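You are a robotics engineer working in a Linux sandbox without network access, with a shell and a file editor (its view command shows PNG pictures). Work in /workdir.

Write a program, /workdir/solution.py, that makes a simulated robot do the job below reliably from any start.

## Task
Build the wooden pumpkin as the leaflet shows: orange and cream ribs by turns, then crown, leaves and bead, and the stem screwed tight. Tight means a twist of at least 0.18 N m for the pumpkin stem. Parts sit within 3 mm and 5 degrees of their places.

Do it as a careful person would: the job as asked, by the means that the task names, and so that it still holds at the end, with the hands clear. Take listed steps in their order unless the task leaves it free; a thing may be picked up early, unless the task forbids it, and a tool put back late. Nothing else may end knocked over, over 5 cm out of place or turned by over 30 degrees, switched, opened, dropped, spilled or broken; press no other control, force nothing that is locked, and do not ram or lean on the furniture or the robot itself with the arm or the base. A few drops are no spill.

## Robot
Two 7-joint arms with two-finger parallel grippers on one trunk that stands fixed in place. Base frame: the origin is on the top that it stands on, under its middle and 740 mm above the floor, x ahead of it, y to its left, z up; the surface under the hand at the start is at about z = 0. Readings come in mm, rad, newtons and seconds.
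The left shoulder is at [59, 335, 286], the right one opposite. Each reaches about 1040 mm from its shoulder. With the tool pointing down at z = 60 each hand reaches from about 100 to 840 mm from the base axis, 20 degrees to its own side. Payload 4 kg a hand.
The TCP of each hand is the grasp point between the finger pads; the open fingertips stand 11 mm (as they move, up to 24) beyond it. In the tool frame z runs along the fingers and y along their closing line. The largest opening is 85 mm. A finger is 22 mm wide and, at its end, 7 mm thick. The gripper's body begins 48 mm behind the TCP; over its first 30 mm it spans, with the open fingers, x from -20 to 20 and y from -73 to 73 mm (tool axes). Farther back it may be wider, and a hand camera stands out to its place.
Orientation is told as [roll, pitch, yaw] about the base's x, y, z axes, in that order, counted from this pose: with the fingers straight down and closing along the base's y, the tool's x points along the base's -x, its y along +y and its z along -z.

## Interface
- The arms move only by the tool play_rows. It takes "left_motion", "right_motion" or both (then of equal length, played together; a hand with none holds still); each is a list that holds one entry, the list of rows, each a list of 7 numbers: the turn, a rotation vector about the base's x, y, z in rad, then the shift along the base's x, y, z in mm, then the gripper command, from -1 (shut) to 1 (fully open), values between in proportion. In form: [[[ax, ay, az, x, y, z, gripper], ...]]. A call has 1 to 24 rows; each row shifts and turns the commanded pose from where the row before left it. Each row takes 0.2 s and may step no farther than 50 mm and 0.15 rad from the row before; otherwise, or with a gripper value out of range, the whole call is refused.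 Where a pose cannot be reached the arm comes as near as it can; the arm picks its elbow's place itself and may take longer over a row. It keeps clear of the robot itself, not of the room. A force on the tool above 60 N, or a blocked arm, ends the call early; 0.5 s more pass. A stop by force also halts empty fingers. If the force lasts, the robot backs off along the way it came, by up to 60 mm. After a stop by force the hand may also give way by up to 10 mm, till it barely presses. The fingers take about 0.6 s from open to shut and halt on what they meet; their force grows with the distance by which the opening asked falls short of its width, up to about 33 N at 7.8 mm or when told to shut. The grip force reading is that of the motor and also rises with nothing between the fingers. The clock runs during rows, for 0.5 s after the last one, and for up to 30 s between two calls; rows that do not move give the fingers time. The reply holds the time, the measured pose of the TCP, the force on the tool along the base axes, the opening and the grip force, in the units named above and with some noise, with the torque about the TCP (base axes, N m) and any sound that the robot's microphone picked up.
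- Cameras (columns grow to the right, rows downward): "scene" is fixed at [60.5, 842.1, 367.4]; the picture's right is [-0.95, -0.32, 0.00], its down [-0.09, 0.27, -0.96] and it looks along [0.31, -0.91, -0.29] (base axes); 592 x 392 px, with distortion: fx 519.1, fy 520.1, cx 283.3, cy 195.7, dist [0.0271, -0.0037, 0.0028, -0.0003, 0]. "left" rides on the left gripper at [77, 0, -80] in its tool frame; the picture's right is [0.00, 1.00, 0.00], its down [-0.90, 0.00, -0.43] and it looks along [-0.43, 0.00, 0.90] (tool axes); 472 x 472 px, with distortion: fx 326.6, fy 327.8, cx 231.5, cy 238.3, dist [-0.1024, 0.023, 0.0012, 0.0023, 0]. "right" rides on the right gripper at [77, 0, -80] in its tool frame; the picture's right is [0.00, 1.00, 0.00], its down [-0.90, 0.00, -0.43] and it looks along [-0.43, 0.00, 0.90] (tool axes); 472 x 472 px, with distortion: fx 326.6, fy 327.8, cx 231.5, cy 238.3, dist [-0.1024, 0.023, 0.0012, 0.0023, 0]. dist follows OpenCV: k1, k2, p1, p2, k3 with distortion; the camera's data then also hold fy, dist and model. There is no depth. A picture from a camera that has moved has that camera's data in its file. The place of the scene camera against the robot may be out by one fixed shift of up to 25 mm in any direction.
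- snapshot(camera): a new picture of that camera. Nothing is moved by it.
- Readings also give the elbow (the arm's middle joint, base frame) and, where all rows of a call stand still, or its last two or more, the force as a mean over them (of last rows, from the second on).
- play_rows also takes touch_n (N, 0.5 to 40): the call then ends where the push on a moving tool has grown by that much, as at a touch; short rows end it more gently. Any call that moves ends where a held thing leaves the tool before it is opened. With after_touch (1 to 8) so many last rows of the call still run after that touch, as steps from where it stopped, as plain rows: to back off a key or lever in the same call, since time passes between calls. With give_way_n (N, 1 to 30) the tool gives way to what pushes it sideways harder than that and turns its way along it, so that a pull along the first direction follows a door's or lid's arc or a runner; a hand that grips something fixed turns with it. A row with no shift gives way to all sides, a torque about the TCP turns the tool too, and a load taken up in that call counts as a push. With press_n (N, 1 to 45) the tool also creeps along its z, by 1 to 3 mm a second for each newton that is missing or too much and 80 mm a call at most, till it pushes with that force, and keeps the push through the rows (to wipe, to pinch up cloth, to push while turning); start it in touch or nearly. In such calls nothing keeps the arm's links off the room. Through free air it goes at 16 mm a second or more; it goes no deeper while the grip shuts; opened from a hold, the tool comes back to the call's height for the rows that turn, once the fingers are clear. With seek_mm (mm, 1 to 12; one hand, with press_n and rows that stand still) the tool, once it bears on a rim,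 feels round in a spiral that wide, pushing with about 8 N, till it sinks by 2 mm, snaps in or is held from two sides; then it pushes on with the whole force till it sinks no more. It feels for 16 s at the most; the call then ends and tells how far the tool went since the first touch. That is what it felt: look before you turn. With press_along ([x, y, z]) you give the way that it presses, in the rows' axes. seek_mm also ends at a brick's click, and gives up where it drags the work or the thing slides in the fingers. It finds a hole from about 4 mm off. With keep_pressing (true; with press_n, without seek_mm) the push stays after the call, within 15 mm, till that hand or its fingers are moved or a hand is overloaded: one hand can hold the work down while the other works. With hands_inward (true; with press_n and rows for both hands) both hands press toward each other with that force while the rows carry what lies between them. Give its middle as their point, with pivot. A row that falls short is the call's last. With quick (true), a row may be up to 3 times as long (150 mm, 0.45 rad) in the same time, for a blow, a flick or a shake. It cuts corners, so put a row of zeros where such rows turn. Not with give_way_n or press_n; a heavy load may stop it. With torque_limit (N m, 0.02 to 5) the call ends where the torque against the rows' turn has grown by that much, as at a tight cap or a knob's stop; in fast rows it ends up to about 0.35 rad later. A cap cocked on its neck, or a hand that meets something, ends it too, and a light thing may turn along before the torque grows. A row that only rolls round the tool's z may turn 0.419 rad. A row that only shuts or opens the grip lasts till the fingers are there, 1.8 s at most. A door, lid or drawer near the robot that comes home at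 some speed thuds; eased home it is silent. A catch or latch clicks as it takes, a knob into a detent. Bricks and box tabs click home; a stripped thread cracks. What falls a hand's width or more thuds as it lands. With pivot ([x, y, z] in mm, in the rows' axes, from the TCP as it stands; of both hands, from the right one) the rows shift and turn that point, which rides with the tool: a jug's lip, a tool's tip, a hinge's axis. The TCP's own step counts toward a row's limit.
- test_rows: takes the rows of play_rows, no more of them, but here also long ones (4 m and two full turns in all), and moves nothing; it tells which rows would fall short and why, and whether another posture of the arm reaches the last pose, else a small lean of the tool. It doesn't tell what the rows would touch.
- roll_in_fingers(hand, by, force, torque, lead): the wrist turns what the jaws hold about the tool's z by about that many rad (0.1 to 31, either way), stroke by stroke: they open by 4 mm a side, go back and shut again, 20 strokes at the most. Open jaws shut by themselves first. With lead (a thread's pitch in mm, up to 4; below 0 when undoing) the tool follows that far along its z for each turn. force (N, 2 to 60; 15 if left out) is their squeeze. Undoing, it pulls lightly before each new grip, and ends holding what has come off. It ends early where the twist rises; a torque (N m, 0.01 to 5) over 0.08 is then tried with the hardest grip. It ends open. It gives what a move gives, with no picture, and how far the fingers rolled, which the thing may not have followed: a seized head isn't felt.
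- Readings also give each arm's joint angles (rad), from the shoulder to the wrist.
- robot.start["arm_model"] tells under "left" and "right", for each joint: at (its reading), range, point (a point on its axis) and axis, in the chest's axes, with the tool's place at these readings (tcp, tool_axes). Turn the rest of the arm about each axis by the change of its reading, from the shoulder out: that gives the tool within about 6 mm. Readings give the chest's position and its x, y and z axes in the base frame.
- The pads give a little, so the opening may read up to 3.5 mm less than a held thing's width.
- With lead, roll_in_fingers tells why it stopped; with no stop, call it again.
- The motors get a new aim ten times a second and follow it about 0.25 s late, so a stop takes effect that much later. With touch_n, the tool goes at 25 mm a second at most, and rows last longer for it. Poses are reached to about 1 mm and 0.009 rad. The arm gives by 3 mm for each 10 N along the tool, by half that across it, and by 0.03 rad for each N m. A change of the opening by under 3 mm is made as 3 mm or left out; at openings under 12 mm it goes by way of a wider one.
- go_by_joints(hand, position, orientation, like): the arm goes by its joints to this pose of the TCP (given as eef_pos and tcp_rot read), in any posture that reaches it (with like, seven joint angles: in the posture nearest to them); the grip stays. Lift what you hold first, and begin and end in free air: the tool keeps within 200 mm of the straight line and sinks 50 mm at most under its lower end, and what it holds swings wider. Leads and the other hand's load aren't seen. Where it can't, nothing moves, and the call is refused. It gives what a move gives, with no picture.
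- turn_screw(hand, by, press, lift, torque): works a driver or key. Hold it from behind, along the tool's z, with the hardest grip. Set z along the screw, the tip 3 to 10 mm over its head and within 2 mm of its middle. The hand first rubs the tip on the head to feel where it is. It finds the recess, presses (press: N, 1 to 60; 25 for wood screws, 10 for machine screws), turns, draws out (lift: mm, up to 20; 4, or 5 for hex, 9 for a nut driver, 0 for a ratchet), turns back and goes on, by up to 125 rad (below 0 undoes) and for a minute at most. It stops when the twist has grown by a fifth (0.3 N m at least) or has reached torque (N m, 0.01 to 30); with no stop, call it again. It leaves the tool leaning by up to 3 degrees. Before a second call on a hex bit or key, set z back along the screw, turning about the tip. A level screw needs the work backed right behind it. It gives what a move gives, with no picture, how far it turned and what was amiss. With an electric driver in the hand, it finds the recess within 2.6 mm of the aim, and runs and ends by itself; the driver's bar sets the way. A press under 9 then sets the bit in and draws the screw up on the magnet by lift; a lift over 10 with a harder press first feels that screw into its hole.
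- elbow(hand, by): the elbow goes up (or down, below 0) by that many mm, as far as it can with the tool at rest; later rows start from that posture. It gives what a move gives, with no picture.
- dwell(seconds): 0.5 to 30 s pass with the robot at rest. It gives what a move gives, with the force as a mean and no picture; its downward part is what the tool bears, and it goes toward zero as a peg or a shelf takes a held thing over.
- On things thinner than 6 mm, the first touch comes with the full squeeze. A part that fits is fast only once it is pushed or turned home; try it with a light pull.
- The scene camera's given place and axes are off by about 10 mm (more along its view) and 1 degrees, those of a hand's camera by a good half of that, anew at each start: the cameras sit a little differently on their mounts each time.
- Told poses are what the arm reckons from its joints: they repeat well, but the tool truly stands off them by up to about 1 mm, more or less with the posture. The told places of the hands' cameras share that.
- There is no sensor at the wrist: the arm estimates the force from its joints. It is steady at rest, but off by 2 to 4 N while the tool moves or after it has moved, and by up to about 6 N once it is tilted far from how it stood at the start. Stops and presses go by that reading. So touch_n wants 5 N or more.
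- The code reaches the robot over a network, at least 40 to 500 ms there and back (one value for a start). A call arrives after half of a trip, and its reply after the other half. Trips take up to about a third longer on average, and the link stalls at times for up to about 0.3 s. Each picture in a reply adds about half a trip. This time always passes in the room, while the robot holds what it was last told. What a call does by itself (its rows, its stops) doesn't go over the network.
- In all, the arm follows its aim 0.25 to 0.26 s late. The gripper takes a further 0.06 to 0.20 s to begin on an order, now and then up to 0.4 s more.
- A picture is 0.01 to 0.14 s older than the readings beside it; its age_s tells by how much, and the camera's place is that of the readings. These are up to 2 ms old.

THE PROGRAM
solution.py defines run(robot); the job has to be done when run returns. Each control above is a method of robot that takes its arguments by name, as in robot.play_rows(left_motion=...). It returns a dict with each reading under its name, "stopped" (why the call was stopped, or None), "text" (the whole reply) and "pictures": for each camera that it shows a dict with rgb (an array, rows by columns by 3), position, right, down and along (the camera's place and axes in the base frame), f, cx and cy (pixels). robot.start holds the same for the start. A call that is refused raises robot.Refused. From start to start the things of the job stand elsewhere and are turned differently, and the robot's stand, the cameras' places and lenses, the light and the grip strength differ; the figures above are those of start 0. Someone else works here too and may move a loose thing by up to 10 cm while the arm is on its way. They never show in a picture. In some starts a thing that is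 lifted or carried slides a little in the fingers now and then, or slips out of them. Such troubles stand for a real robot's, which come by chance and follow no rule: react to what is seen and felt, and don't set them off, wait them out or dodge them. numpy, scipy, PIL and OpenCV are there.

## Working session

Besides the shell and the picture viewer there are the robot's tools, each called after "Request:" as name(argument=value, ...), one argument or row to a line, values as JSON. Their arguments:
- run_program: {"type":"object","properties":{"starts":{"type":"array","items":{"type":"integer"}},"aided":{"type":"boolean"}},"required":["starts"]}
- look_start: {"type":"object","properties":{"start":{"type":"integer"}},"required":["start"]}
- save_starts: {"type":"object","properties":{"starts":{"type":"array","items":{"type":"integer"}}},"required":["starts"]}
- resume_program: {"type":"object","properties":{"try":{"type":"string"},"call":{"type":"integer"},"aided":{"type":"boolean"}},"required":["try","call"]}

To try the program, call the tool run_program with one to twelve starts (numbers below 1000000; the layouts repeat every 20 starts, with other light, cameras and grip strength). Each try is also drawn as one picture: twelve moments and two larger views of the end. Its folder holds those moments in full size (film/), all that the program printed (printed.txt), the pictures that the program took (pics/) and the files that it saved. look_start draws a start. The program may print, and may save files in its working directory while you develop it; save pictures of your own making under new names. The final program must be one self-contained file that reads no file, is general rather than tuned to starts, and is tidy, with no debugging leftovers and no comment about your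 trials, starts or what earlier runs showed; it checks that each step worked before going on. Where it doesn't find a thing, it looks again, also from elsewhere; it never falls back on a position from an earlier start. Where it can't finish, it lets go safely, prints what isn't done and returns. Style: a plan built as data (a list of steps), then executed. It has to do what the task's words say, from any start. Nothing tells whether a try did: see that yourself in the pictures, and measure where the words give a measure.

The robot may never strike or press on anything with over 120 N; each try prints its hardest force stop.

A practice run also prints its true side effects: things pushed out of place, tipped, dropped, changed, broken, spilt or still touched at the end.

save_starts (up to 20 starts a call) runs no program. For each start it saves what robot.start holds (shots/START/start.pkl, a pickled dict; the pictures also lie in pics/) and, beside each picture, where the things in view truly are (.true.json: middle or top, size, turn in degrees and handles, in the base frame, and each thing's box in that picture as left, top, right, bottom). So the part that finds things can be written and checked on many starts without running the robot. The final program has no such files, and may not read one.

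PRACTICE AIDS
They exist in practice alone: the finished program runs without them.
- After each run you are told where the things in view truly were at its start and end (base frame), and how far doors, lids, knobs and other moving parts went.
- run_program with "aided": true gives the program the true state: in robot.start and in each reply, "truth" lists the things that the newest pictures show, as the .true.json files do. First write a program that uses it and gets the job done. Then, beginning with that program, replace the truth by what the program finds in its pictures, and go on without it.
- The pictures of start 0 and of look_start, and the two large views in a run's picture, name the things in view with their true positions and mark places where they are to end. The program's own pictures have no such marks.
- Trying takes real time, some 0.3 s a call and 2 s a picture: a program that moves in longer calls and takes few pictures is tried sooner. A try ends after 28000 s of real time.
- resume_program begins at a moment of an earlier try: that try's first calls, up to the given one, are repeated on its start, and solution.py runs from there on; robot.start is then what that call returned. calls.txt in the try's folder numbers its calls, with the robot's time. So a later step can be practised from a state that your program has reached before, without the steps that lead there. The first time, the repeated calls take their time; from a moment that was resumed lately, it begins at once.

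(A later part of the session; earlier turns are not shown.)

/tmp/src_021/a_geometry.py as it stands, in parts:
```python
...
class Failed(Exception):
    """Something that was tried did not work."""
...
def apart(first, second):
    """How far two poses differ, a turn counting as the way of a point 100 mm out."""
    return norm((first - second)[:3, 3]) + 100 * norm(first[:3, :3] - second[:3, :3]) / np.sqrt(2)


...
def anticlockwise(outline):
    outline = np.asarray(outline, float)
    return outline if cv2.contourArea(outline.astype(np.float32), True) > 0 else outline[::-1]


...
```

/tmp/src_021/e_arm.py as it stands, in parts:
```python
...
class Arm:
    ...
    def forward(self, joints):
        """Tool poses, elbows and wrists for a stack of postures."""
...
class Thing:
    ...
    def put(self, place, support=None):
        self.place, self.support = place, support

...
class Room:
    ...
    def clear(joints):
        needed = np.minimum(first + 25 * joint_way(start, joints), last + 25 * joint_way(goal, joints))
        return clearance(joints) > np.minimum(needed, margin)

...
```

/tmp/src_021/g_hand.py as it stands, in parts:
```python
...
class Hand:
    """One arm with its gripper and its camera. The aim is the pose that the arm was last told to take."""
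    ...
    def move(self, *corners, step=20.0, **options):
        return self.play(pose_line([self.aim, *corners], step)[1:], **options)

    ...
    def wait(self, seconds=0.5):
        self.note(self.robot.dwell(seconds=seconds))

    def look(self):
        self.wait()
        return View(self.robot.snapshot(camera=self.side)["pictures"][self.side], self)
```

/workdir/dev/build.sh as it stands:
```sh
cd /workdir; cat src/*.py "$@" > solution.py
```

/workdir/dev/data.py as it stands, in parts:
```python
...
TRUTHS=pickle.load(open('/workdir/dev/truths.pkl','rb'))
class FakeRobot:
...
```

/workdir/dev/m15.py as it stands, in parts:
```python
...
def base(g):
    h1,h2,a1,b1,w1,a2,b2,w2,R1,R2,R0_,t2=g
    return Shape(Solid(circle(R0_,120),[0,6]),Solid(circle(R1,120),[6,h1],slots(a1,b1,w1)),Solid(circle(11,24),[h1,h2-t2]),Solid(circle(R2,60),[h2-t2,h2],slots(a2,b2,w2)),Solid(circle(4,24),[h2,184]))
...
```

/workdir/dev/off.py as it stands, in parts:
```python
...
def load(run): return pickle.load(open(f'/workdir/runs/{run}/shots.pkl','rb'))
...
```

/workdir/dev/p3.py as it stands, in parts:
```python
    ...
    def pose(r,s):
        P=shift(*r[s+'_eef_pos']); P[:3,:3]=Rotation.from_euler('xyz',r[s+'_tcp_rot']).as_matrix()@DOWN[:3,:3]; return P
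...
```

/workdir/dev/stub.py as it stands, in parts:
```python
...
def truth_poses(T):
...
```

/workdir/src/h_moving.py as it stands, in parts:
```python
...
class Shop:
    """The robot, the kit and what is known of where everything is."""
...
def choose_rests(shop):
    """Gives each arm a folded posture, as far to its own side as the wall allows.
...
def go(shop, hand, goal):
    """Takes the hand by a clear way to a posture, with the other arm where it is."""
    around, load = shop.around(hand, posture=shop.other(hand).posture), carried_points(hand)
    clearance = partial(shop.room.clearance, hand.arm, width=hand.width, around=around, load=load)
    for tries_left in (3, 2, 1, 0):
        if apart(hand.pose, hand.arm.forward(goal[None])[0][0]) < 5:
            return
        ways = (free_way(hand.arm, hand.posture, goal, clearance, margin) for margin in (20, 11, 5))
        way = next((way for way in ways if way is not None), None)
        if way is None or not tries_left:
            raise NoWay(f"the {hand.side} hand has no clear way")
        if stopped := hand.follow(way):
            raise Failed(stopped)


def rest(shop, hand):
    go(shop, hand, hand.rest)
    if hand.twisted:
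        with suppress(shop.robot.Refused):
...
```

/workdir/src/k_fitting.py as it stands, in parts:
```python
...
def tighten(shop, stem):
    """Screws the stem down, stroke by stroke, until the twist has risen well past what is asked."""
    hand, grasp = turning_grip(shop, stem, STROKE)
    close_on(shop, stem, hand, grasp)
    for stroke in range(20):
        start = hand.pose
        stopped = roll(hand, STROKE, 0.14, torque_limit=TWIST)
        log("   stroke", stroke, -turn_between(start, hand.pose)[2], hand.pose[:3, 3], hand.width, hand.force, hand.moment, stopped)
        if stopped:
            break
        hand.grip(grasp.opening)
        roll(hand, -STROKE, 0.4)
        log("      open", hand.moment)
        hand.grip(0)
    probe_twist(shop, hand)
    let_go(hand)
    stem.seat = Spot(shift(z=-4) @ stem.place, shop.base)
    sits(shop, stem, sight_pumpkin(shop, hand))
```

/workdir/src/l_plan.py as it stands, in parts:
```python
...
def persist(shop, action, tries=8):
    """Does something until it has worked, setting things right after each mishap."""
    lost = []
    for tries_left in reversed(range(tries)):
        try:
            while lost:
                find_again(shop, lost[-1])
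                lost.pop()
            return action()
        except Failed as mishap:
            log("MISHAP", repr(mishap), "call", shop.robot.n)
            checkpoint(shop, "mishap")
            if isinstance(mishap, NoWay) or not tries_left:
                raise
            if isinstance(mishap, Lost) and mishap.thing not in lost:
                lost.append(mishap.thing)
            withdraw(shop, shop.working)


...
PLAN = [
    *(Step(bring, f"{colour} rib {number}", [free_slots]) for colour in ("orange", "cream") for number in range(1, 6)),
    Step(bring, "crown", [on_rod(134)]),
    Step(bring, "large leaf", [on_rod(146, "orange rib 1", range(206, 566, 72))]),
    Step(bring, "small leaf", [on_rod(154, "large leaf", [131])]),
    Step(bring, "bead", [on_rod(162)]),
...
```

```bash
cd /workdir && python - <<'EOF'
def sub(p,a,b):
    s=open(p).read(); assert s.count(a)==1,(p,a,s.count(a)); open(p,'w').write(s.replace(a,b))
sub('src/g_hand.py','''    def look(self):
        self.wait()
''','''    def look(self):
        self.wait()
        if apart(self.aim, self.pose) > 2.5:
            self.aim = self.pose
''')
sub('src/h_moving.py','''            raise Failed(stopped)


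def rest(''','''            raise Failed(stopped)
        if tries_left < 3:
            hand.aim = hand.pose


def rest(''')
sub('src/l_plan.py','''    lost = []
    for tries_left in reversed(range(tries)):
        try:''','''    lost = []
    while True:
        try:''')
sub('src/l_plan.py','''            if isinstance(mishap, NoWay) or not tries_left:
                raise
''','''            tries -= 3 if isinstance(mishap, NoWay) else 1
            if tries <= 0:
                raise
''')
EOF
cat dev/mock.py dev/k4.py dev/layouts.py
```

```text
exec(open('dev/off.py').read())
def load_layout(s):
    d=pickle.load(open(f'/workdir/shots/{s}/start.pkl','rb')); th={}
    for c in ['scene','left','right']:
        for t in json.load(open(f'/workdir/shots/{s}/pics/000_{c}.true.json'))['things']: th[(t['name'],tuple(t['centre']))]=t
    return d,list(th.values())
exec(open('dev/w1.py').read())
LOG=[]
def log(*a): LOG.append(' '.join(map(str,a)))
def checkpoint(*a): pass
class R:
    Refused=KeyError; n=0; last={'time':0}
    def __init__(s,d): s.start=d
def play(self,poses,**o):
    if len(poses): self.aim=self.pose=poses[-1]; self.robot.last['time']+=0.2*len(poses)+0.7
    self.width=self.opening if self.opening else getattr(self,'gw',6)
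Hand.play=play; Hand.twisted=False; Hand.look=lambda s:None; Hand.wait=lambda s:None
measure=lambda *a:None; check_hold=lambda *a:True; screw_tight=lambda *a:None; true_offset=lambda *a:''
_take=take
def take(shop,thing,move): move.hand.gw=move.grasp.width; _take(shop,thing,move)
def fit_pose(v,s,p,*a): return Fit(p,1,100)
def mock_shop(s):
    d,T=load_layout(s); shop=Shop(R(d)); P=truth_poses(T)
    if 'orange rack' not in P: P['orange rack']=P['cream rack']@shift(581)@turn(z=np.pi)
    if 'cream rack' not in P: P['cream rack']=P['orange rack']@shift(581)@turn(z=np.pi)
    for n,p in P.items(): shop.things[n].put(p)
    u=P['orange rack'][:3,1]; mid=(P['orange rack'][:3,3]+P['cream rack'][:3,3])/2
    shop.room.wall=np.append(u,u@mid+470)
    if 'leaflet' not in P: shop.things['leaflet'].put(flat(*(mid+190*u)[:2],np.arctan2(u[1],u[0])))
    choose_rests(shop)
    for h in shop.hands: h.aim=h.pose=h.arm.forward(h.rest[None])[0][0]
    return shop,[n for n,t in shop.things.items() if t.place is None]
if __name__=='__main__':
  for s in map(int,sys.argv[1:]):
    LOG.clear(); shop,miss=mock_shop(s); t0=time.time()
    if 'large leaf' in miss: miss.append('small leaf')
    try: work(shop,miss); res='ok'
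    except Failed as e: res='FAILED '+str(e)
    L=[l.split(' call')[0] for l in LOG if ' cost ' in l]
    print(s,res,'missing',miss,round(time.time()-t0),'s sim',round(shop.robot.last['time']),'|',' '.join(l.replace('orange rib ','o').replace('cream rib ','c').replace(' left cost ','L').replace(' right cost ','R').replace(' to base','').replace(' to ','>').replace(' leaf','') for l in L),flush=True)
__name__='x'; exec(open('dev/mock.py').read())
import re,textwrap
src=open('src/e_arm.py').read(); body=src[src.index('    def clearance'):src.index('def joint_way')]
exec(textwrap.dedent(body).replace('return np.min([room','global WHY; WHY=np.array([room.min() for room in rooms]).round(); return np.min([room')); Room.clearance=clearance
_fw=free_way
def free_way(arm,a,b,c,*k):
    w=_fw(arm,a,b,c,*k)
    if w is None:
        for j in (a,b): c(j[None]); print('  end',j,arm.forward(j[None])[0][0][:3,3],WHY)
        c(joint_line(a,b)); print('  line',WHY)
    return w
_nm=next_move
def next_move(shop,thing,goals):
    try: return _nm(shop,thing,goals)
    except Failed:
        print('  at',thing.middle,'base',shop.base.middle)
        for nm,spots in (('start',[Spot(thing.place,thing.support)]),('goal',goals)):
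            for h in shop.hands:
                best=[]
                for sp in spots[:5]:
                    for g in thing.grasps:
                        if not g.fits: continue
                        global WHY; WHY=None; r=room_at(shop,h,thing,g,sp); best.append((r if WHY is not None and r!=-1 else -999,str(WHY),round(g.cost,1)))
                best.sort(reverse=True); print('  ',nm,h.side,np.degrees(yaw_of(spots[0].pose)).round(),best[:2],sum(b[0]>1 for b in best))
        raise
for s in map(int,sys.argv[1:]):
    shop,miss=mock_shop(s); print('==',s)
    if 'large leaf' in miss: miss.append('small leaf')
    try: work(shop,miss)
    except Failed as e: print(e)
import json,pickle
def load_layout(s):
    d=pickle.load(open(f'/workdir/shots/{s}/start.pkl','rb')); th={}
    for c in ['scene','left','right']:
        for t in json.load(open(f'/workdir/shots/{s}/pics/000_{c}.true.json'))['things']: th[(t['name'],tuple(t['centre']))]=t
    return d,list(th.values())
def truth_poses(T):
    out={}
    for col in ('orange','cream'):
        r=[t for t in T if t['name']==col+' rib' and t['foot_top_z'][0]==5 and t['tilt']==0]
        if len(r)==5: out[col]=flat(*np.mean([t['centre'][:2] for t in r],0),radians(r[0]['yaw']))@shift(-58)
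    for t in T:
        P=flat(*t['centre'][:2],radians(t['yaw'])); n=t['name']
        if n=='pumpkin base': out['base']=P
        if n=='crown disc': out['crown']=P
        if n=='wooden bead': out['bead']=P
        if n=='large leaf': out['large leaf']=P@shift(-26.5)
        if n=='small leaf': out['small leaf']=P@shift(-18.5)
        if n=='leaflet': out['leaflet']=P@turn(z=np.pi/2)@shift(-96.5)
        if n=='pumpkin stem': out['stem']=P@turn(z=-np.pi/2)@shift(z=13)@turn(y=radians(94))@shift(z=-22.5)
    return out
```

```bash
cd /workdir && cat > dev/mock.py <<'EOF'
# kinematic mock: plans the whole job for true layouts (optionally with things moved), no vision, no physics
exec(open('/workdir/dev/data.py').read())
LOG=[]
def log(*a): LOG.append(' '.join(map(str,a)))
def play(self,poses,**o):
    if len(poses): self.aim=self.pose=poses[-1]; self.robot.last['time']+=0.2*len(poses)+0.7
    self.width=self.opening if self.opening else getattr(self,'gw',6)
    if 'torque_limit' in o:
        self.strokes=getattr(self,'strokes',0)+1
        if self.strokes>10: return 'torque'
Hand.play=play; Hand.twisted=False; Hand.look=lambda s:None; Hand.wait=lambda s,*a:None
measure=lambda *a:None; check_hold=lambda *a:True; true_offset=lambda *a:''; probe_twist=lambda *a:None; sits=lambda *a:True
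_close=close_on
def close_on(shop,thing,hand,grasp): hand.gw=grasp.width; _close(shop,thing,hand,grasp)
def enter(shop,hand,place,offset): hand.move(shop.base.pose@place@inv(hand.load.place)); return True
def mock_shop(s):
    d=pickle.load(open(f'/workdir/shots/{s%20}/start.pkl','rb')); FakeRobot.last={'time':0}; shop=Shop(FakeRobot(d)); P=truth_poses(TRUTHS[s%20])
    for n,p in P.items(): shop.things[n].put(p)
    u=-P['cream rack'][:3,1]; mid=P['cream rack'][:3,3]+P['cream rack'][:3,0]*290.5; v=np.cross((0,0,1),u)
    shop.room.wall=np.append(u,u@mid+475); shop.room.bench=anticlockwise(np.array([mid+a*u+b*v for a,b in ((-365,-700),(480,-700),(480,700),(-365,700))])[:,:2])
    choose_rests(shop)
    for h in shop.hands: h.aim=h.pose=h.arm.forward(h.rest[None])[0][0]
    return shop
def brief():
    L=[l.split(' call')[0] if ' cost ' in l else '<'+l[:70]+'>' for l in LOG if ' cost ' in l or l.startswith(('MISHAP','NOTE'))]
    return ' '.join(l.replace('orange rib ','o').replace('cream rib ','c').replace(' left cost ','L').replace(' right cost ','R').replace(' to base','').replace(' to ','>').replace(' leaf','') for l in L)
def mock_run(shop,steps=None):
    try:
        for action,part,details in steps or PLAN: persist(shop,partial(action,shop,shop.things[part],*details),tries=3)
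        return 'ok'
    except Failed as e: return 'FAILED '+str(e)
if __name__=='__main__':
  for s in map(int,sys.argv[1:]):
    LOG.clear(); shop=mock_shop(s); t0=time.time(); res=mock_run(shop)
    print(s,res,round(time.time()-t0),'s sim',round(shop.robot.last['time']),'|',brief(),flush=True)
EOF
export OMP_NUM_THREADS=1; timeout 200 python dev/mock.py 0 && sh dev/build.sh dev/spy.py && (nohup python dev/mock.py $(seq 1 19) > /tmp/mock.log 2>&1 &)
```

```text
0 ok 7 s sim 465 | o1L2.21 o2L1.37 o3L1.01 o4L0.55 o5L1.8 c1R0.91 c2R0.22 c3R0.4 c4R0.6 c5R1.43 crownL1.32 largeL2.21 smallR2.01 beadR3.94 stemR2.72>[ 419.44 -411.22   14.57] stemL10.84>[400. 100.   0.] stemL0.21
```

Request:
run_program(
  starts=[141,151,152,154,155,156,158,160,163,167,168,144],
  aided=true,
)

```text
start 141: the program ran to its end; ended at 933 s after 594 calls; force stops 0; side effects: none; picture: runs/022_start141/film.png
truly, at the start (base frame, mm): pumpkin base middle [180.0, 53.0, 92.0], turned -30.0 degrees; orange rib middle [216.0, 283.0, 69.0], turned -90.0 degrees; orange rib middle [258.0, 283.0, 69.0], turned -90.0 degrees; orange rib middle [300.0, 283.0, 69.0], turned -90.0 degrees; orange rib middle [342.0, 283.0, 69.0], turned -90.0 degrees; orange rib middle [384.0, 283.0, 69.0], turned -90.0 degrees; cream rib middle [216.0, -183.0, 69.0], turned 90.0 degrees; cream rib middle [258.0, -183.0, 69.0], turned 90.0 degrees; cream rib middle [300.0, -183.0, 69.0], turned 90.0 degrees; cream rib middle [342.0, -183.0, 69.0], turned 90.0 degrees; cream rib middle [384.0, -183.0, 69.0], turned 90.0 degrees; crown disc middle [101.0, 429.0, 6.0], turned 179.0 degrees; large leaf middle [349.0, 590.0, 4.0], turned 121.0 degrees; pumpkin stem middle [397.0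, -471.0, 12.0], turned 49.0 degrees; leaflet middle [616.0, 32.0, 133.0], turned -103.0 degrees
truly, at the end (base frame, mm): pumpkin base middle [180.0, 53.0, 92.0], turned -30.0 degrees; orange rib middle [237.0, 59.0, 79.0], turned 6.0 degrees; orange rib middle [204.0, 1.0, 79.0], turned -66.0 degrees; orange rib middle [138.0, 15.0, 79.0], turned -138.0 degrees; orange rib middle [131.0, 82.0, 79.0], turned 150.0 degrees; orange rib middle [193.0, 109.0, 79.0], turned 78.0 degrees; cream rib middle [169.0, -2.0, 79.0], turned -102.0 degrees; cream rib middle [223.0, 91.0, 79.0], turned 41.0 degrees; cream rib middle [124.0, 48.0, 79.0], turned -175.0 degrees; cream rib middle [157.0, 105.0, 79.0], turned 114.0 degrees; cream rib middle [230.0, 24.0, 79.0], turned -31.0 degrees; crown disc middle [180.0, 54.0, 140.0], turned 153.0 degrees; large leaf middle [207.0, 51.0, 150.0], turned -5.0 degrees; small leaf middle [169.0, 68.0, 158.0], turned 127.0 degrees; wooden bead middle [180.0, 53.0, 169.0], turned -41.0 degrees; pumpkin stem middle [180.0, 53.0, 203.0], turned 1.0 degrees

start 151: the program ran to its end; ended at 1793 s after 843 calls; force stops 0; side effects: none; picture: runs/022_start151/film.png
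truly, at the start (base frame, mm): pumpkin base middle [176.0, 59.0, 92.0], turned 177.0 degrees; orange rib middle [216.0, 283.0, 69.0], turned -90.0 degrees; orange rib middle [258.0, 283.0, 69.0], turned -90.0 degrees; orange rib middle [300.0, 283.0, 69.0], turned -90.0 degrees; orange rib middle [342.0, 283.0, 69.0], turned -90.0 degrees; orange rib middle [384.0, 283.0, 69.0], turned -90.0 degrees; cream rib middle [216.0, -183.0, 69.0], turned 90.0 degrees; cream rib middle [258.0, -183.0, 69.0], turned 90.0 degrees; cream rib middle [300.0, -183.0, 69.0], turned 90.0 degrees; cream rib middle [342.0, -183.0, 69.0], turned 90.0 degrees; cream rib middle [384.0, -183.0, 69.0], turned 90.0 degrees; crown disc middle [226.0, 459.0, 6.0], turned 161.0 degrees; large leaf middle [451.0, 450.0, 4.0], turned -175.0 degrees; small leaf middle [213.0, -307.0, 4.0], turned 165.0 degrees; wooden bead middle [353.0, -296.0, 7.0], turned 67.0 degrees; pumpkin stem middle [348.0, -374.0, 12.0], turned -108.0 degrees
truly, at the end (base frame, mm): pumpkin base middle [176.0, 59.0, 92.0], turned 177.0 degrees; orange rib middle [224.0, 90.0, 79.0], turned 34.0 degrees; orange rib middle [221.0, 23.0, 79.0], turned -39.0 degrees; orange rib middle [156.0, 5.0, 79.0], turned -110.0 degrees; orange rib middle [119.0, 61.0, 79.0], turned 178.0 degrees; orange rib middle [161.0, 114.0, 79.0], turned 105.0 degrees; cream rib middle [129.0, 27.0, 79.0], turned -146.0 degrees; cream rib middle [197.0, 112.0, 79.0], turned 69.0 degrees; cream rib middle [191.0, 3.0, 79.0], turned -74.0 degrees; cream rib middle [132.0, 94.0, 79.0], turned 142.0 degrees; cream rib middle [233.0, 55.0, 79.0], turned -5.0 degrees; crown disc middle [176.0, 59.0, 140.0], turned 150.0 degrees; large leaf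 middle [200.0, 69.0, 150.0], turned 23.0 degrees; small leaf middle [160.0, 67.0, 157.0], turned 154.0 degrees; wooden bead middle [353.0, -296.0, 7.0], turned 67.0 degrees; pumpkin stem middle [348.0, -374.0, 12.0], turned -108.0 degrees
Stopped: the small leaf is not to be found. Not done: bring small leaf, bring bead, bring stem, tighten stem

start 152: the program ran to its end; ended at 1280 s after 671 calls; force stops 0; side effects: none; picture: runs/022_start152/film.png
truly, at the start (base frame, mm): pumpkin base middle [315.0, -209.0, 92.0], turned -56.0 degrees; orange rib middle [216.0, 83.0, 69.0], turned -90.0 degrees; orange rib middle [258.0, 83.0, 69.0], turned -90.0 degrees; orange rib middle [300.0, 83.0, 69.0], turned -90.0 degrees; orange rib middle [342.0, 83.0, 69.0], turned -90.0 degrees; orange rib middle [384.0, 83.0, 69.0], turned -90.0 degrees; cream rib middle [216.0, -383.0, 69.0], turned 90.0 degrees; cream rib middle [258.0, -383.0, 69.0], turned 90.0 degrees; cream rib middle [300.0, -383.0, 69.0], turned 90.0 degrees; cream rib middle [342.0, -383.0, 69.0], turned 90.0 degrees; cream rib middle [384.0, -383.0, 69.0], turned 90.0 degrees; crown disc middle [410.0, 218.0, 6.0], turned 104.0 degrees; large leaf middle [254.0, 385.0, 4.0], turned 122.0 degrees; small leaf middle [232.0, -676.0, 4.0], turned -66.0 degrees; wooden bead middle [423.0, -464.0, 7.0], turned 127.0 degrees; pumpkin stem middle [398.0, -706.0, 12.0], turned -124.0 degrees
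truly, at the end (base frame, mm): pumpkin base middle [315.0, -209.0, 92.0], turned -56.0 degrees; orange rib middle [317.0, -152.0, 79.0], turned 88.0 degrees; orange rib middle [370.0, -193.0, 79.0], turned 16.0 degrees; orange rib middle [261.0, -189.0, 79.0], turned 160.0 degrees; orange rib middle [347.0, -256.0, 79.0], turned -56.0 degrees; orange rib middle [280.0, -254.0, 79.0], turned -128.0 degrees; cream rib middle [260.0, -224.0, 79.0], turned -164.0 degrees; cream rib middle [313.0, -266.0, 79.0], turned -92.0 degrees; cream rib middle [283.0, -161.0, 79.0], turned 124.0 degrees; cream rib middle [369.0, -228.0, 79.0], turned -20.0 degrees; cream rib middle [350.0, -164.0, 79.0], turned 52.0 degrees; crown disc middle [314.0, -208.0, 140.0], turned 134.0 degrees; large leaf middle [446.0, -131.0, 4.0], turned 109.0 degrees; small leaf middle [232.0, -676.0, 4.0], turned -66.0 degrees; wooden bead middle [423.0, -464.0, 7.0], turned 127.0 degrees; pumpkin stem middle [398.0, -706.0, 12.0], turned -124.0 degrees
Stopped: no hand has a way to move the large leaf. Not done: bring large leaf, bring small leaf, bring bead, bring stem, tighten stem

start 154: the program ran to its end; ended at 1097 s after 624 calls; force stops 0; side effects: none; picture: runs/022_start154/film.png
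truly, at the start (base frame, mm): pumpkin base middle [236.0, 42.0, 92.0], turned -177.0 degrees; orange rib middle [216.0, 283.0, 69.0], turned -90.0 degrees; orange rib middle [258.0, 283.0, 69.0], turned -90.0 degrees; orange rib middle [300.0, 283.0, 69.0], turned -90.0 degrees; orange rib middle [342.0, 283.0, 69.0], turned -90.0 degrees; orange rib middle [384.0, 283.0, 69.0], turned -90.0 degrees; cream rib middle [216.0, -183.0, 69.0], turned 90.0 degrees; cream rib middle [258.0, -183.0, 69.0], turned 90.0 degrees; cream rib middle [300.0, -183.0, 69.0], turned 90.0 degrees; cream rib middle [342.0, -183.0, 69.0], turned 90.0 degrees; cream rib middle [384.0, -183.0, 69.0], turned 90.0 degrees; crown disc middle [317.0, 169.0, 6.0], turned -96.0 degrees; large leaf middle [338.0, 463.0, 4.0], turned 65.0 degrees; small leaf middle [198.0, -289.0, 4.0], turned 25.0 degrees; wooden bead middle [400.0, -327.0, 7.0], turned -114.0 degrees; pumpkin stem middle [232.0, -442.0, 12.0], turned 112.0 degrees
truly, at the end (base frame, mm): pumpkin base middle [236.0, 42.0, 92.0], turned -177.0 degrees; orange rib middle [280.0, 78.0, 79.0], turned 39.0 degrees; orange rib middle [283.0, 11.0, 79.0], turned -33.0 degrees; orange rib middle [179.0, 38.0, 79.0], turned -177.0 degrees; orange rib middle [221.0, -13.0, 79.0], turned -104.0 degrees; orange rib middle [215.0, 95.0, 79.0], turned 111.0 degrees; cream rib middle [250.0, 97.0, 79.0], turned 75.0 degrees; cream rib middle [292.0, 45.0, 79.0], turned 3.0 degrees; cream rib middle [256.0, -11.0, 79.0], turned -68.0 degrees; cream rib middle [192.0, 6.0, 79.0], turned -141.0 degrees; cream rib middle [188.0, 73.0, 79.0], turned 147.0 degrees; crown disc middle [236.0, 42.0, 140.0], turned -71.0 degrees; large leaf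 middle [259.0, 55.0, 150.0], turned 29.0 degrees; small leaf middle [218.0, 49.0, 158.0], turned 159.0 degrees; wooden bead middle [235.0, 42.0, 169.0], turned -137.0 degrees; pumpkin stem middle [236.0, 42.0, 198.0], turned -16.0 degrees

start 155: the program ran to its end; ended at 1314 s after 539 calls; force stops 0; side effects: none; picture: runs/022_start155/film.png
truly, at the start (base frame, mm): pumpkin base middle [427.0, -320.0, 92.0], turned 30.0 degrees; orange rib middle [165.0, -142.0, 69.0], turned -45.0 degrees; orange rib middle [195.0, -113.0, 69.0], turned -45.0 degrees; orange rib middle [224.0, -83.0, 69.0], turned -45.0 degrees; orange rib middle [254.0, -53.0, 69.0], turned -45.0 degrees; orange rib middle [284.0, -24.0, 69.0], turned -45.0 degrees; cream rib middle [494.0, -471.0, 69.0], turned 135.0 degrees; cream rib middle [524.0, -442.0, 69.0], turned 135.0 degrees; cream rib middle [553.0, -412.0, 69.0], turned 135.0 degrees; cream rib middle [583.0, -382.0, 69.0], turned 135.0 degrees; cream rib middle [613.0, -352.0, 69.0], turned 135.0 degrees; crown disc middle [41.0, -110.0, 6.0], turned 63.0 degrees; small leaf middle [557.0, -623.0, 4.0], turned -121.0 degrees; wooden bead middle [612.0, -561.0, 7.0], turned 67.0 degrees; pumpkin stem middle [767.0, -584.0, 12.0], turned -118.0 degrees; leaflet middle [555.0, 49.0, 133.0], turned -35.0 degrees
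truly, at the end (base frame, mm): pumpkin base middle [427.0, -320.0, 92.0], turned 30.0 degrees; orange rib middle [378.0, -348.0, 79.0], turned -150.0 degrees; orange rib middle [451.0, -268.0, 79.0], turned 66.0 degrees; orange rib middle [439.0, -376.0, 79.0], turned -78.0 degrees; orange rib middle [484.0, -326.0, 79.0], turned -6.0 degrees; orange rib middle [385.0, -281.0, 79.0], turned 138.0 degrees; cream rib middle [494.0, -471.0, 69.0], turned 135.0 degrees; cream rib middle [524.0, -442.0, 69.0], turned 135.0 degrees; cream rib middle [553.0, -412.0, 69.0], turned 135.0 degrees; cream rib middle [583.0, -382.0, 69.0], turned 135.0 degrees; cream rib middle [550.0, -286.0, 40.0], turned 137.0 degrees; crown disc middle [41.0, -110.0, 6.0], turned 63.0 degrees; small leaf middle [557.0, -623.0, 4.0], turned -121.0 degrees; wooden bead middle [612.0, -561.0, 7.0], turned 67.0 degrees; pumpkin stem middle [767.0, -584.0, 12.0], turned -118.0 degrees
Stopped: the cream rib 1 is not to be found. Not done: bring cream rib 1, bring cream rib 2, bring cream rib 3, bring cream rib 4, bring cream rib 5, bring crown, bring large leaf, bring small leaf, bring bead, bring stem, tighten stem

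start 156: the program ran to its end; ended at 1609 s after 744 calls; force stops 0; side effects: none; picture: runs/022_start156/film.png
truly, at the start (base frame, mm): pumpkin base middle [254.0, 230.0, 92.0], turned 14.0 degrees; orange rib middle [216.0, 532.0, 69.0], turned -90.0 degrees; orange rib middle [258.0, 532.0, 69.0], turned -90.0 degrees; orange rib middle [300.0, 532.0, 69.0], turned -90.0 degrees; orange rib middle [342.0, 532.0, 69.0], turned -90.0 degrees; orange rib middle [384.0, 532.0, 69.0], turned -90.0 degrees; cream rib middle [216.0, 67.0, 69.0], turned 90.0 degrees; cream rib middle [258.0, 67.0, 69.0], turned 90.0 degrees; cream rib middle [300.0, 67.0, 69.0], turned 90.0 degrees; cream rib middle [342.0, 67.0, 69.0], turned 90.0 degrees; cream rib middle [384.0, 67.0, 69.0], turned 90.0 degrees; crown disc middle [92.0, 677.0, 6.0], turned -180.0 degrees; large leaf middle [406.0, 710.0, 4.0], turned 14.0 degrees; small leaf middle [83.0, -178.0, 4.0], turned -8.0 degrees; wooden bead middle [238.0, -48.0, 7.0], turned 161.0 degrees; pumpkin stem middle [301.0, -248.0, 12.0], turned 52.0 degrees
truly, at the end (base frame, mm): pumpkin base middle [280.0, 442.0, 97.0], turned -17.0 degrees; orange rib middle [314.0, 397.0, 80.0], turned -54.0 degrees; orange rib middle [248.0, 396.0, 80.0], turned -122.0 degrees; orange rib middle [334.0, 462.0, 87.0], turned 19.0 degrees; orange rib middle [226.0, 460.0, 86.0], turned 163.0 degrees; orange rib middle [279.0, 500.0, 90.0], turned 91.0 degrees; cream rib middle [246.0, 489.0, 89.0], turned 127.0 degrees; cream rib middle [227.0, 424.0, 83.0], turned -159.0 degrees; cream rib middle [281.0, 386.0, 79.0], turned -88.0 degrees; cream rib middle [334.0, 426.0, 83.0], turned -20.0 degrees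; crown disc middle [280.0, 437.0, 145.0], turned 102.0 degrees; large leaf middle [279.0, 409.0, 152.0], turned -92.0 degrees; small leaf middle [271.0, 451.0, 165.0], turned 120.0 degrees; wooden bead middle [280.0, 434.0, 174.0], turned 127.0 degrees; pumpkin stem middle [396.0, 245.0, 23.0], turned -93.0 degrees
Stopped: the base is not where it was. Not done: bring stem, tighten stem

start 158: the program ran to its end; ended at 886 s after 490 calls; force stops 0; side effects: none; picture: runs/022_start158/film.png
truly, at the start (base frame, mm): pumpkin base middle [372.0, 262.0, 92.0], turned 150.0 degrees; orange rib middle [494.0, 471.0, 69.0], turned -135.0 degrees; orange rib middle [524.0, 442.0, 69.0], turned -135.0 degrees; orange rib middle [553.0, 412.0, 69.0], turned -135.0 degrees; orange rib middle [583.0, 382.0, 69.0], turned -135.0 degrees; orange rib middle [613.0, 353.0, 69.0], turned -135.0 degrees; cream rib middle [165.0, 142.0, 69.0], turned 45.0 degrees; cream rib middle [195.0, 113.0, 69.0], turned 45.0 degrees; cream rib middle [224.0, 83.0, 69.0], turned 45.0 degrees; cream rib middle [254.0, 53.0, 69.0], turned 45.0 degrees; cream rib middle [284.0, 24.0, 69.0], turned 45.0 degrees; crown disc middle [458.0, 596.0, 6.0], turned -93.0 degrees; large leaf middle [724.0, 694.0, 4.0], turned 145.0 degrees; small leaf middle [41.0, 138.0, 4.0], turned 19.0 degrees; pumpkin stem middle [148.0, -138.0, 12.0], turned 171.0 degrees; leaflet middle [558.0, -40.0, 133.0], turned -130.0 degrees
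truly, at the end (base frame, mm): pumpkin base middle [372.0, 262.0, 92.0], turned 150.0 degrees; orange rib middle [428.0, 268.0, 79.0], turned 6.0 degrees; orange rib middle [395.0, 210.0, 79.0], turned -66.0 degrees; orange rib middle [383.0, 318.0, 79.0], turned 78.0 degrees; orange rib middle [329.0, 224.0, 79.0], turned -138.0 degrees; orange rib middle [322.0, 291.0, 79.0], turned 150.0 degrees; cream rib middle [315.0, 256.0, 79.0], turned -174.0 degrees; cream rib middle [348.0, 314.0, 79.0], turned 114.0 degrees; cream rib middle [360.0, 206.0, 79.0], turned -102.0 degrees; cream rib middle [414.0, 300.0, 79.0], turned 42.0 degrees; cream rib middle [421.0, 233.0, 79.0], turned -30.0 degrees; crown disc middle [372.0, 262.0, 140.0], turned -131.0 degrees; large leaf middle [399.0, 260.0, 150.0], turned -3.0 degrees; small leaf middle [360.0, 276.0, 157.0], turned 127.0 degrees; pumpkin stem middle [148.0, -138.0, 12.0], turned 171.0 degrees
Stopped: no hand has a way to move the bead. Not done: bring bead, bring stem, tighten stem

start 160: the program ran to its end; ended at 1115 s after 624 calls; force stops 0; side effects: none; picture: runs/022_start160/film.png
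truly, at the start (base frame, mm): pumpkin base middle [251.0, -18.0, 92.0], turned 150.0 degrees; orange rib middle [258.0, 282.0, 69.0], turned -90.0 degrees; orange rib middle [300.0, 282.0, 69.0], turned -90.0 degrees; orange rib middle [342.0, 282.0, 69.0], turned -90.0 degrees; orange rib middle [384.0, 282.0, 69.0], turned -90.0 degrees; cream rib middle [216.0, -183.0, 69.0], turned 90.0 degrees; cream rib middle [258.0, -183.0, 69.0], turned 90.0 degrees; cream rib middle [300.0, -183.0, 69.0], turned 90.0 degrees; cream rib middle [342.0, -183.0, 69.0], turned 90.0 degrees; cream rib middle [384.0, -183.0, 69.0], turned 90.0 degrees; crown disc middle [521.0, 295.0, 6.0], turned -165.0 degrees; large leaf middle [394.0, 387.0, 4.0], turned -164.0 degrees; small leaf middle [345.0, -400.0, 4.0], turned -70.0 degrees; wooden bead middle [262.0, -276.0, 7.0], turned -12.0 degrees; pumpkin stem middle [400.0, -477.0, 12.0], turned -122.0 degrees; leaflet middle [625.0, -23.0, 133.0], turned -88.0 degrees
truly, at the end (base frame, mm): pumpkin base middle [251.0, -18.0, 92.0], turned 150.0 degrees; orange rib middle [194.0, -25.0, 79.0], turned -174.0 degrees; orange rib middle [293.0, 20.0, 79.0], turned 43.0 degrees; orange rib middle [240.0, -74.0, 79.0], turned -101.0 degrees; orange rib middle [300.0, -46.0, 79.0], turned -30.0 degrees; orange rib middle [227.0, 33.0, 79.0], turned 115.0 degrees; cream rib middle [209.0, -57.0, 79.0], turned -137.0 degrees; cream rib middle [274.0, -70.0, 79.0], turned -66.0 degrees; cream rib middle [262.0, 37.0, 79.0], turned 79.0 degrees; cream rib middle [201.0, 10.0, 79.0], turned 151.0 degrees; cream rib middle [307.0, -12.0, 79.0], turned 7.0 degrees; crown disc middle [251.0, -18.0, 140.0], turned 141.0 degrees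; large leaf middle [225.0, -17.0, 150.0], turned 176.0 degrees; small leaf middle [263.0, -34.0, 158.0], turned -53.0 degrees; wooden bead middle [251.0, -19.0, 169.0], turned -7.0 degrees; pumpkin stem middle [251.0, -18.0, 198.0], turned -88.0 degrees

start 163: the program ran to its end; ended at 1048 s after 422 calls; force stops 0; side effects: none; picture: runs/022_start163/film.png
truly, at the start (base frame, mm): pumpkin base middle [202.0, -50.0, 92.0], turned -49.0 degrees; orange rib middle [216.0, 182.0, 69.0], turned -90.0 degrees; orange rib middle [258.0, 182.0, 69.0], turned -90.0 degrees; orange rib middle [300.0, 182.0, 69.0], turned -90.0 degrees; orange rib middle [342.0, 182.0, 69.0], turned -90.0 degrees; orange rib middle [384.0, 182.0, 69.0], turned -90.0 degrees; cream rib middle [216.0, -283.0, 69.0], turned 90.0 degrees; cream rib middle [258.0, -283.0, 69.0], turned 90.0 degrees; cream rib middle [300.0, -283.0, 69.0], turned 90.0 degrees; cream rib middle [342.0, -283.0, 69.0], turned 90.0 degrees; cream rib middle [384.0, -283.0, 69.0], turned 90.0 degrees; large leaf middle [226.0, 398.0, 4.0], turned 144.0 degrees; small leaf middle [120.0, -552.0, 4.0], turned 29.0 degrees; wooden bead middle [306.0, -422.0, 7.0], turned -71.0 degrees; pumpkin stem middle [283.0, -555.0, 12.0], turned 156.0 degrees; leaflet middle [568.0, 45.0, 133.0], turned -86.0 degrees
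truly, at the end (base frame, mm): pumpkin base middle [202.0, -50.0, 92.0], turned -49.0 degrees; orange rib middle [255.0, -28.0, 79.0], turned 23.0 degrees; orange rib middle [146.0, -38.0, 79.0], turned 167.0 degrees; orange rib middle [173.0, -99.0, 79.0], turned -121.0 degrees; orange rib middle [346.0, -38.0, 40.0], turned -78.0 degrees; orange rib middle [384.0, 182.0, 69.0], turned -90.0 degrees; cream rib middle [216.0, -283.0, 69.0], turned 90.0 degrees; cream rib middle [258.0, -283.0, 69.0], turned 90.0 degrees; cream rib middle [300.0, -283.0, 69.0], turned 90.0 degrees; cream rib middle [342.0, -283.0, 69.0], turned 90.0 degrees; cream rib middle [384.0, -283.0, 69.0], turned 90.0 degrees; small leaf middle [120.0, -552.0, 4.0], turned 29.0 degrees; wooden bead middle [306.0, -422.0, 7.0], turned -71.0 degrees; pumpkin stem middle [283.0, -555.0, 12.0], turned 156.0 degrees
Stopped: the orange rib 4 is not to be found. Not done: bring orange rib 4, bring orange rib 5, bring cream rib 1, bring cream rib 2, bring cream rib 3, bring cream rib 4, bring cream rib 5, bring crown, bring large leaf, bring small leaf, bring bead, bring stem, tighten stem

start 167: the program ran to its end; ended at 1962 s after 1033 calls; force stops 0; side effects: none; picture: runs/022_start167/film.png
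truly, at the start (base frame, mm): pumpkin base middle [258.0, -360.0, 92.0], turned 146.0 degrees; orange rib middle [165.0, -142.0, 69.0], turned -45.0 degrees; orange rib middle [195.0, -113.0, 69.0], turned -45.0 degrees; orange rib middle [224.0, -83.0, 69.0], turned -45.0 degrees; orange rib middle [254.0, -53.0, 69.0], turned -45.0 degrees; orange rib middle [284.0, -24.0, 69.0], turned -45.0 degrees; cream rib middle [494.0, -471.0, 69.0], turned 135.0 degrees; cream rib middle [524.0, -442.0, 69.0], turned 135.0 degrees; cream rib middle [553.0, -412.0, 69.0], turned 135.0 degrees; cream rib middle [583.0, -382.0, 69.0], turned 135.0 degrees; cream rib middle [613.0, -353.0, 69.0], turned 135.0 degrees; crown disc middle [-50.0, -176.0, 6.0], turned 94.0 degrees; large leaf middle [149.0, 162.0, 4.0], turned 19.0 degrees; small leaf middle [481.0, -678.0, 4.0], turned -79.0 degrees; wooden bead middle [717.0, -542.0, 7.0], turned 45.0 degrees; pumpkin stem middle [773.0, -450.0, 12.0], turned 158.0 degrees
truly, at the end (base frame, mm): pumpkin base middle [256.0, -356.0, 92.0], turned 134.0 degrees; orange rib middle [307.0, -331.0, 79.0], turned 26.0 degrees; orange rib middle [295.0, -397.0, 79.0], turned -46.0 degrees; orange rib middle [228.0, -406.0, 79.0], turned -118.0 degrees; orange rib middle [248.0, -300.0, 79.0], turned 98.0 degrees; orange rib middle [200.0, -346.0, 79.0], turned 170.0 degrees; cream rib middle [216.0, -315.0, 79.0], turned 134.0 degrees; cream rib middle [204.0, -381.0, 79.0], turned -154.0 degrees; cream rib middle [282.0, -306.0, 79.0], turned 62.0 degrees; cream rib middle [263.0, -412.0, 79.0], turned -82.0 degrees; cream rib middle [312.0, -366.0, 79.0], turned -10.0 degrees; crown disc middle [255.0, -356.0, 140.0],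 turned -31.0 degrees; large leaf middle [281.0, -349.0, 150.0], turned 15.0 degrees; small leaf middle [240.0, -345.0, 158.0], turned 146.0 degrees; wooden bead middle [255.0, -356.0, 169.0], turned -97.0 degrees; pumpkin stem middle [256.0, -356.0, 198.0], turned 101.0 degrees

start 168: the program ran to its end; ended at 671 s after 295 calls; force stops 0; side effects: none; picture: runs/022_start168/film.png
truly, at the start (base frame, mm): pumpkin base middle [251.0, 271.0, 92.0], turned -45.0 degrees; orange rib middle [216.0, 532.0, 69.0], turned -90.0 degrees; orange rib middle [258.0, 532.0, 69.0], turned -90.0 degrees; orange rib middle [300.0, 532.0, 69.0], turned -90.0 degrees; orange rib middle [342.0, 532.0, 69.0], turned -90.0 degrees; orange rib middle [384.0, 532.0, 69.0], turned -90.0 degrees; cream rib middle [216.0, 67.0, 69.0], turned 90.0 degrees; cream rib middle [258.0, 67.0, 69.0], turned 90.0 degrees; cream rib middle [300.0, 67.0, 69.0], turned 90.0 degrees; cream rib middle [342.0, 67.0, 69.0], turned 90.0 degrees; cream rib middle [384.0, 67.0, 69.0], turned 90.0 degrees; crown disc middle [71.0, 555.0, 6.0], turned 81.0 degrees; large leaf middle [360.0, 689.0, 4.0], turned 160.0 degrees; small leaf middle [271.0, -147.0, 4.0], turned -136.0 degrees; wooden bead middle [309.0, -73.0, 7.0], turned 87.0 degrees; pumpkin stem middle [475.0, -162.0, 12.0], turned -108.0 degrees
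truly, at the end (base frame, mm): pumpkin base middle [201.0, 318.0, 92.0], turned -46.0 degrees; orange rib middle [216.0, 532.0, 69.0], turned -90.0 degrees; orange rib middle [258.0, 532.0, 69.0], turned -90.0 degrees; orange rib middle [300.0, 532.0, 69.0], turned -90.0 degrees; orange rib middle [342.0, 532.0, 69.0], turned -90.0 degrees; orange rib middle [384.0, 532.0, 69.0], turned -90.0 degrees; cream rib middle [216.0, 67.0, 69.0], turned 90.0 degrees; cream rib middle [258.0, 67.0, 69.0], turned 90.0 degrees; cream rib middle [300.0, 67.0, 69.0], turned 90.0 degrees; cream rib middle [342.0, 67.0, 69.0], turned 90.0 degrees; cream rib middle [384.0, 67.0, 69.0], turned 90.0 degrees; crown disc middle [71.0, 555.0, 6.0], turned 81.0 degrees; large leaf middle [360.0, 689.0, 4.0], turned 160.0 degrees
Stopped: the pictures of the base do not agree. Not done: bring orange rib 1, bring orange rib 2, bring orange rib 3, bring orange rib 4, bring orange rib 5, bring cream rib 1, bring cream rib 2, bring cream rib 3, bring cream rib 4, bring cream rib 5, bring crown, bring large leaf, bring small leaf, bring bead, bring stem, tighten stem

start 144: the program ran to its end; ended at 661 s after 356 calls; force stops 0; side effects: none; picture: runs/022_start144/film.png
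truly, at the start (base frame, mm): pumpkin base middle [183.0, 16.0, 92.0], turned -127.0 degrees; orange rib middle [250.0, 232.0, 69.0], turned -90.0 degrees; orange rib middle [292.0, 232.0, 69.0], turned -90.0 degrees; orange rib middle [334.0, 232.0, 69.0], turned -90.0 degrees; cream rib middle [166.0, -233.0, 69.0], turned 90.0 degrees; cream rib middle [208.0, -233.0, 69.0], turned 90.0 degrees; cream rib middle [250.0, -233.0, 69.0], turned 90.0 degrees; cream rib middle [292.0, -233.0, 69.0], turned 90.0 degrees; cream rib middle [334.0, -233.0, 69.0], turned 90.0 degrees; large leaf middle [409.0, 397.0, 4.0], turned 100.0 degrees; small leaf middle [191.0, -358.0, 4.0], turned 79.0 degrees; wooden bead middle [247.0, -390.0, 7.0], turned -179.0 degrees; pumpkin stem middle [342.0, -374.0, 12.0], turned 14.0 degrees; leaflet middle [541.0, -91.0, 133.0], turned -84.0 degrees
truly, at the end (base frame, mm): pumpkin base middle [183.0, 16.0, 92.0], turned -127.0 degrees; orange rib middle [238.0, 32.0, 79.0], turned 16.0 degrees; orange rib middle [216.0, -31.0, 79.0], turned -55.0 degrees; orange rib middle [149.0, -30.0, 79.0], turned -128.0 degrees; orange rib middle [129.0, 35.0, 79.0], turned 161.0 degrees; orange rib middle [184.0, 73.0, 79.0], turned 89.0 degrees; cream rib middle [166.0, -233.0, 69.0], turned 90.0 degrees; cream rib middle [182.0, -41.0, 79.0], turned -91.0 degrees; cream rib middle [218.0, 61.0, 79.0], turned 53.0 degrees; cream rib middle [150.0, 63.0, 79.0], turned 125.0 degrees; cream rib middle [237.0, -3.0, 79.0], turned -19.0 degrees; large leaf middle [409.0, 397.0, 4.0], turned 100.0 degrees; small leaf middle [191.0, -358.0, 4.0], turned 79.0 degrees; wooden bead middle [247.0, -390.0, 7.0], turned -179.0 degrees; pumpkin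 stem middle [342.0, -374.0, 12.0], turned 14.0 degrees
Stopped: no hand has a way to move the cream rib 5. Not done: bring cream rib 5, bring crown, bring large leaf, bring small leaf, bring bead, bring stem, tighten stem
```

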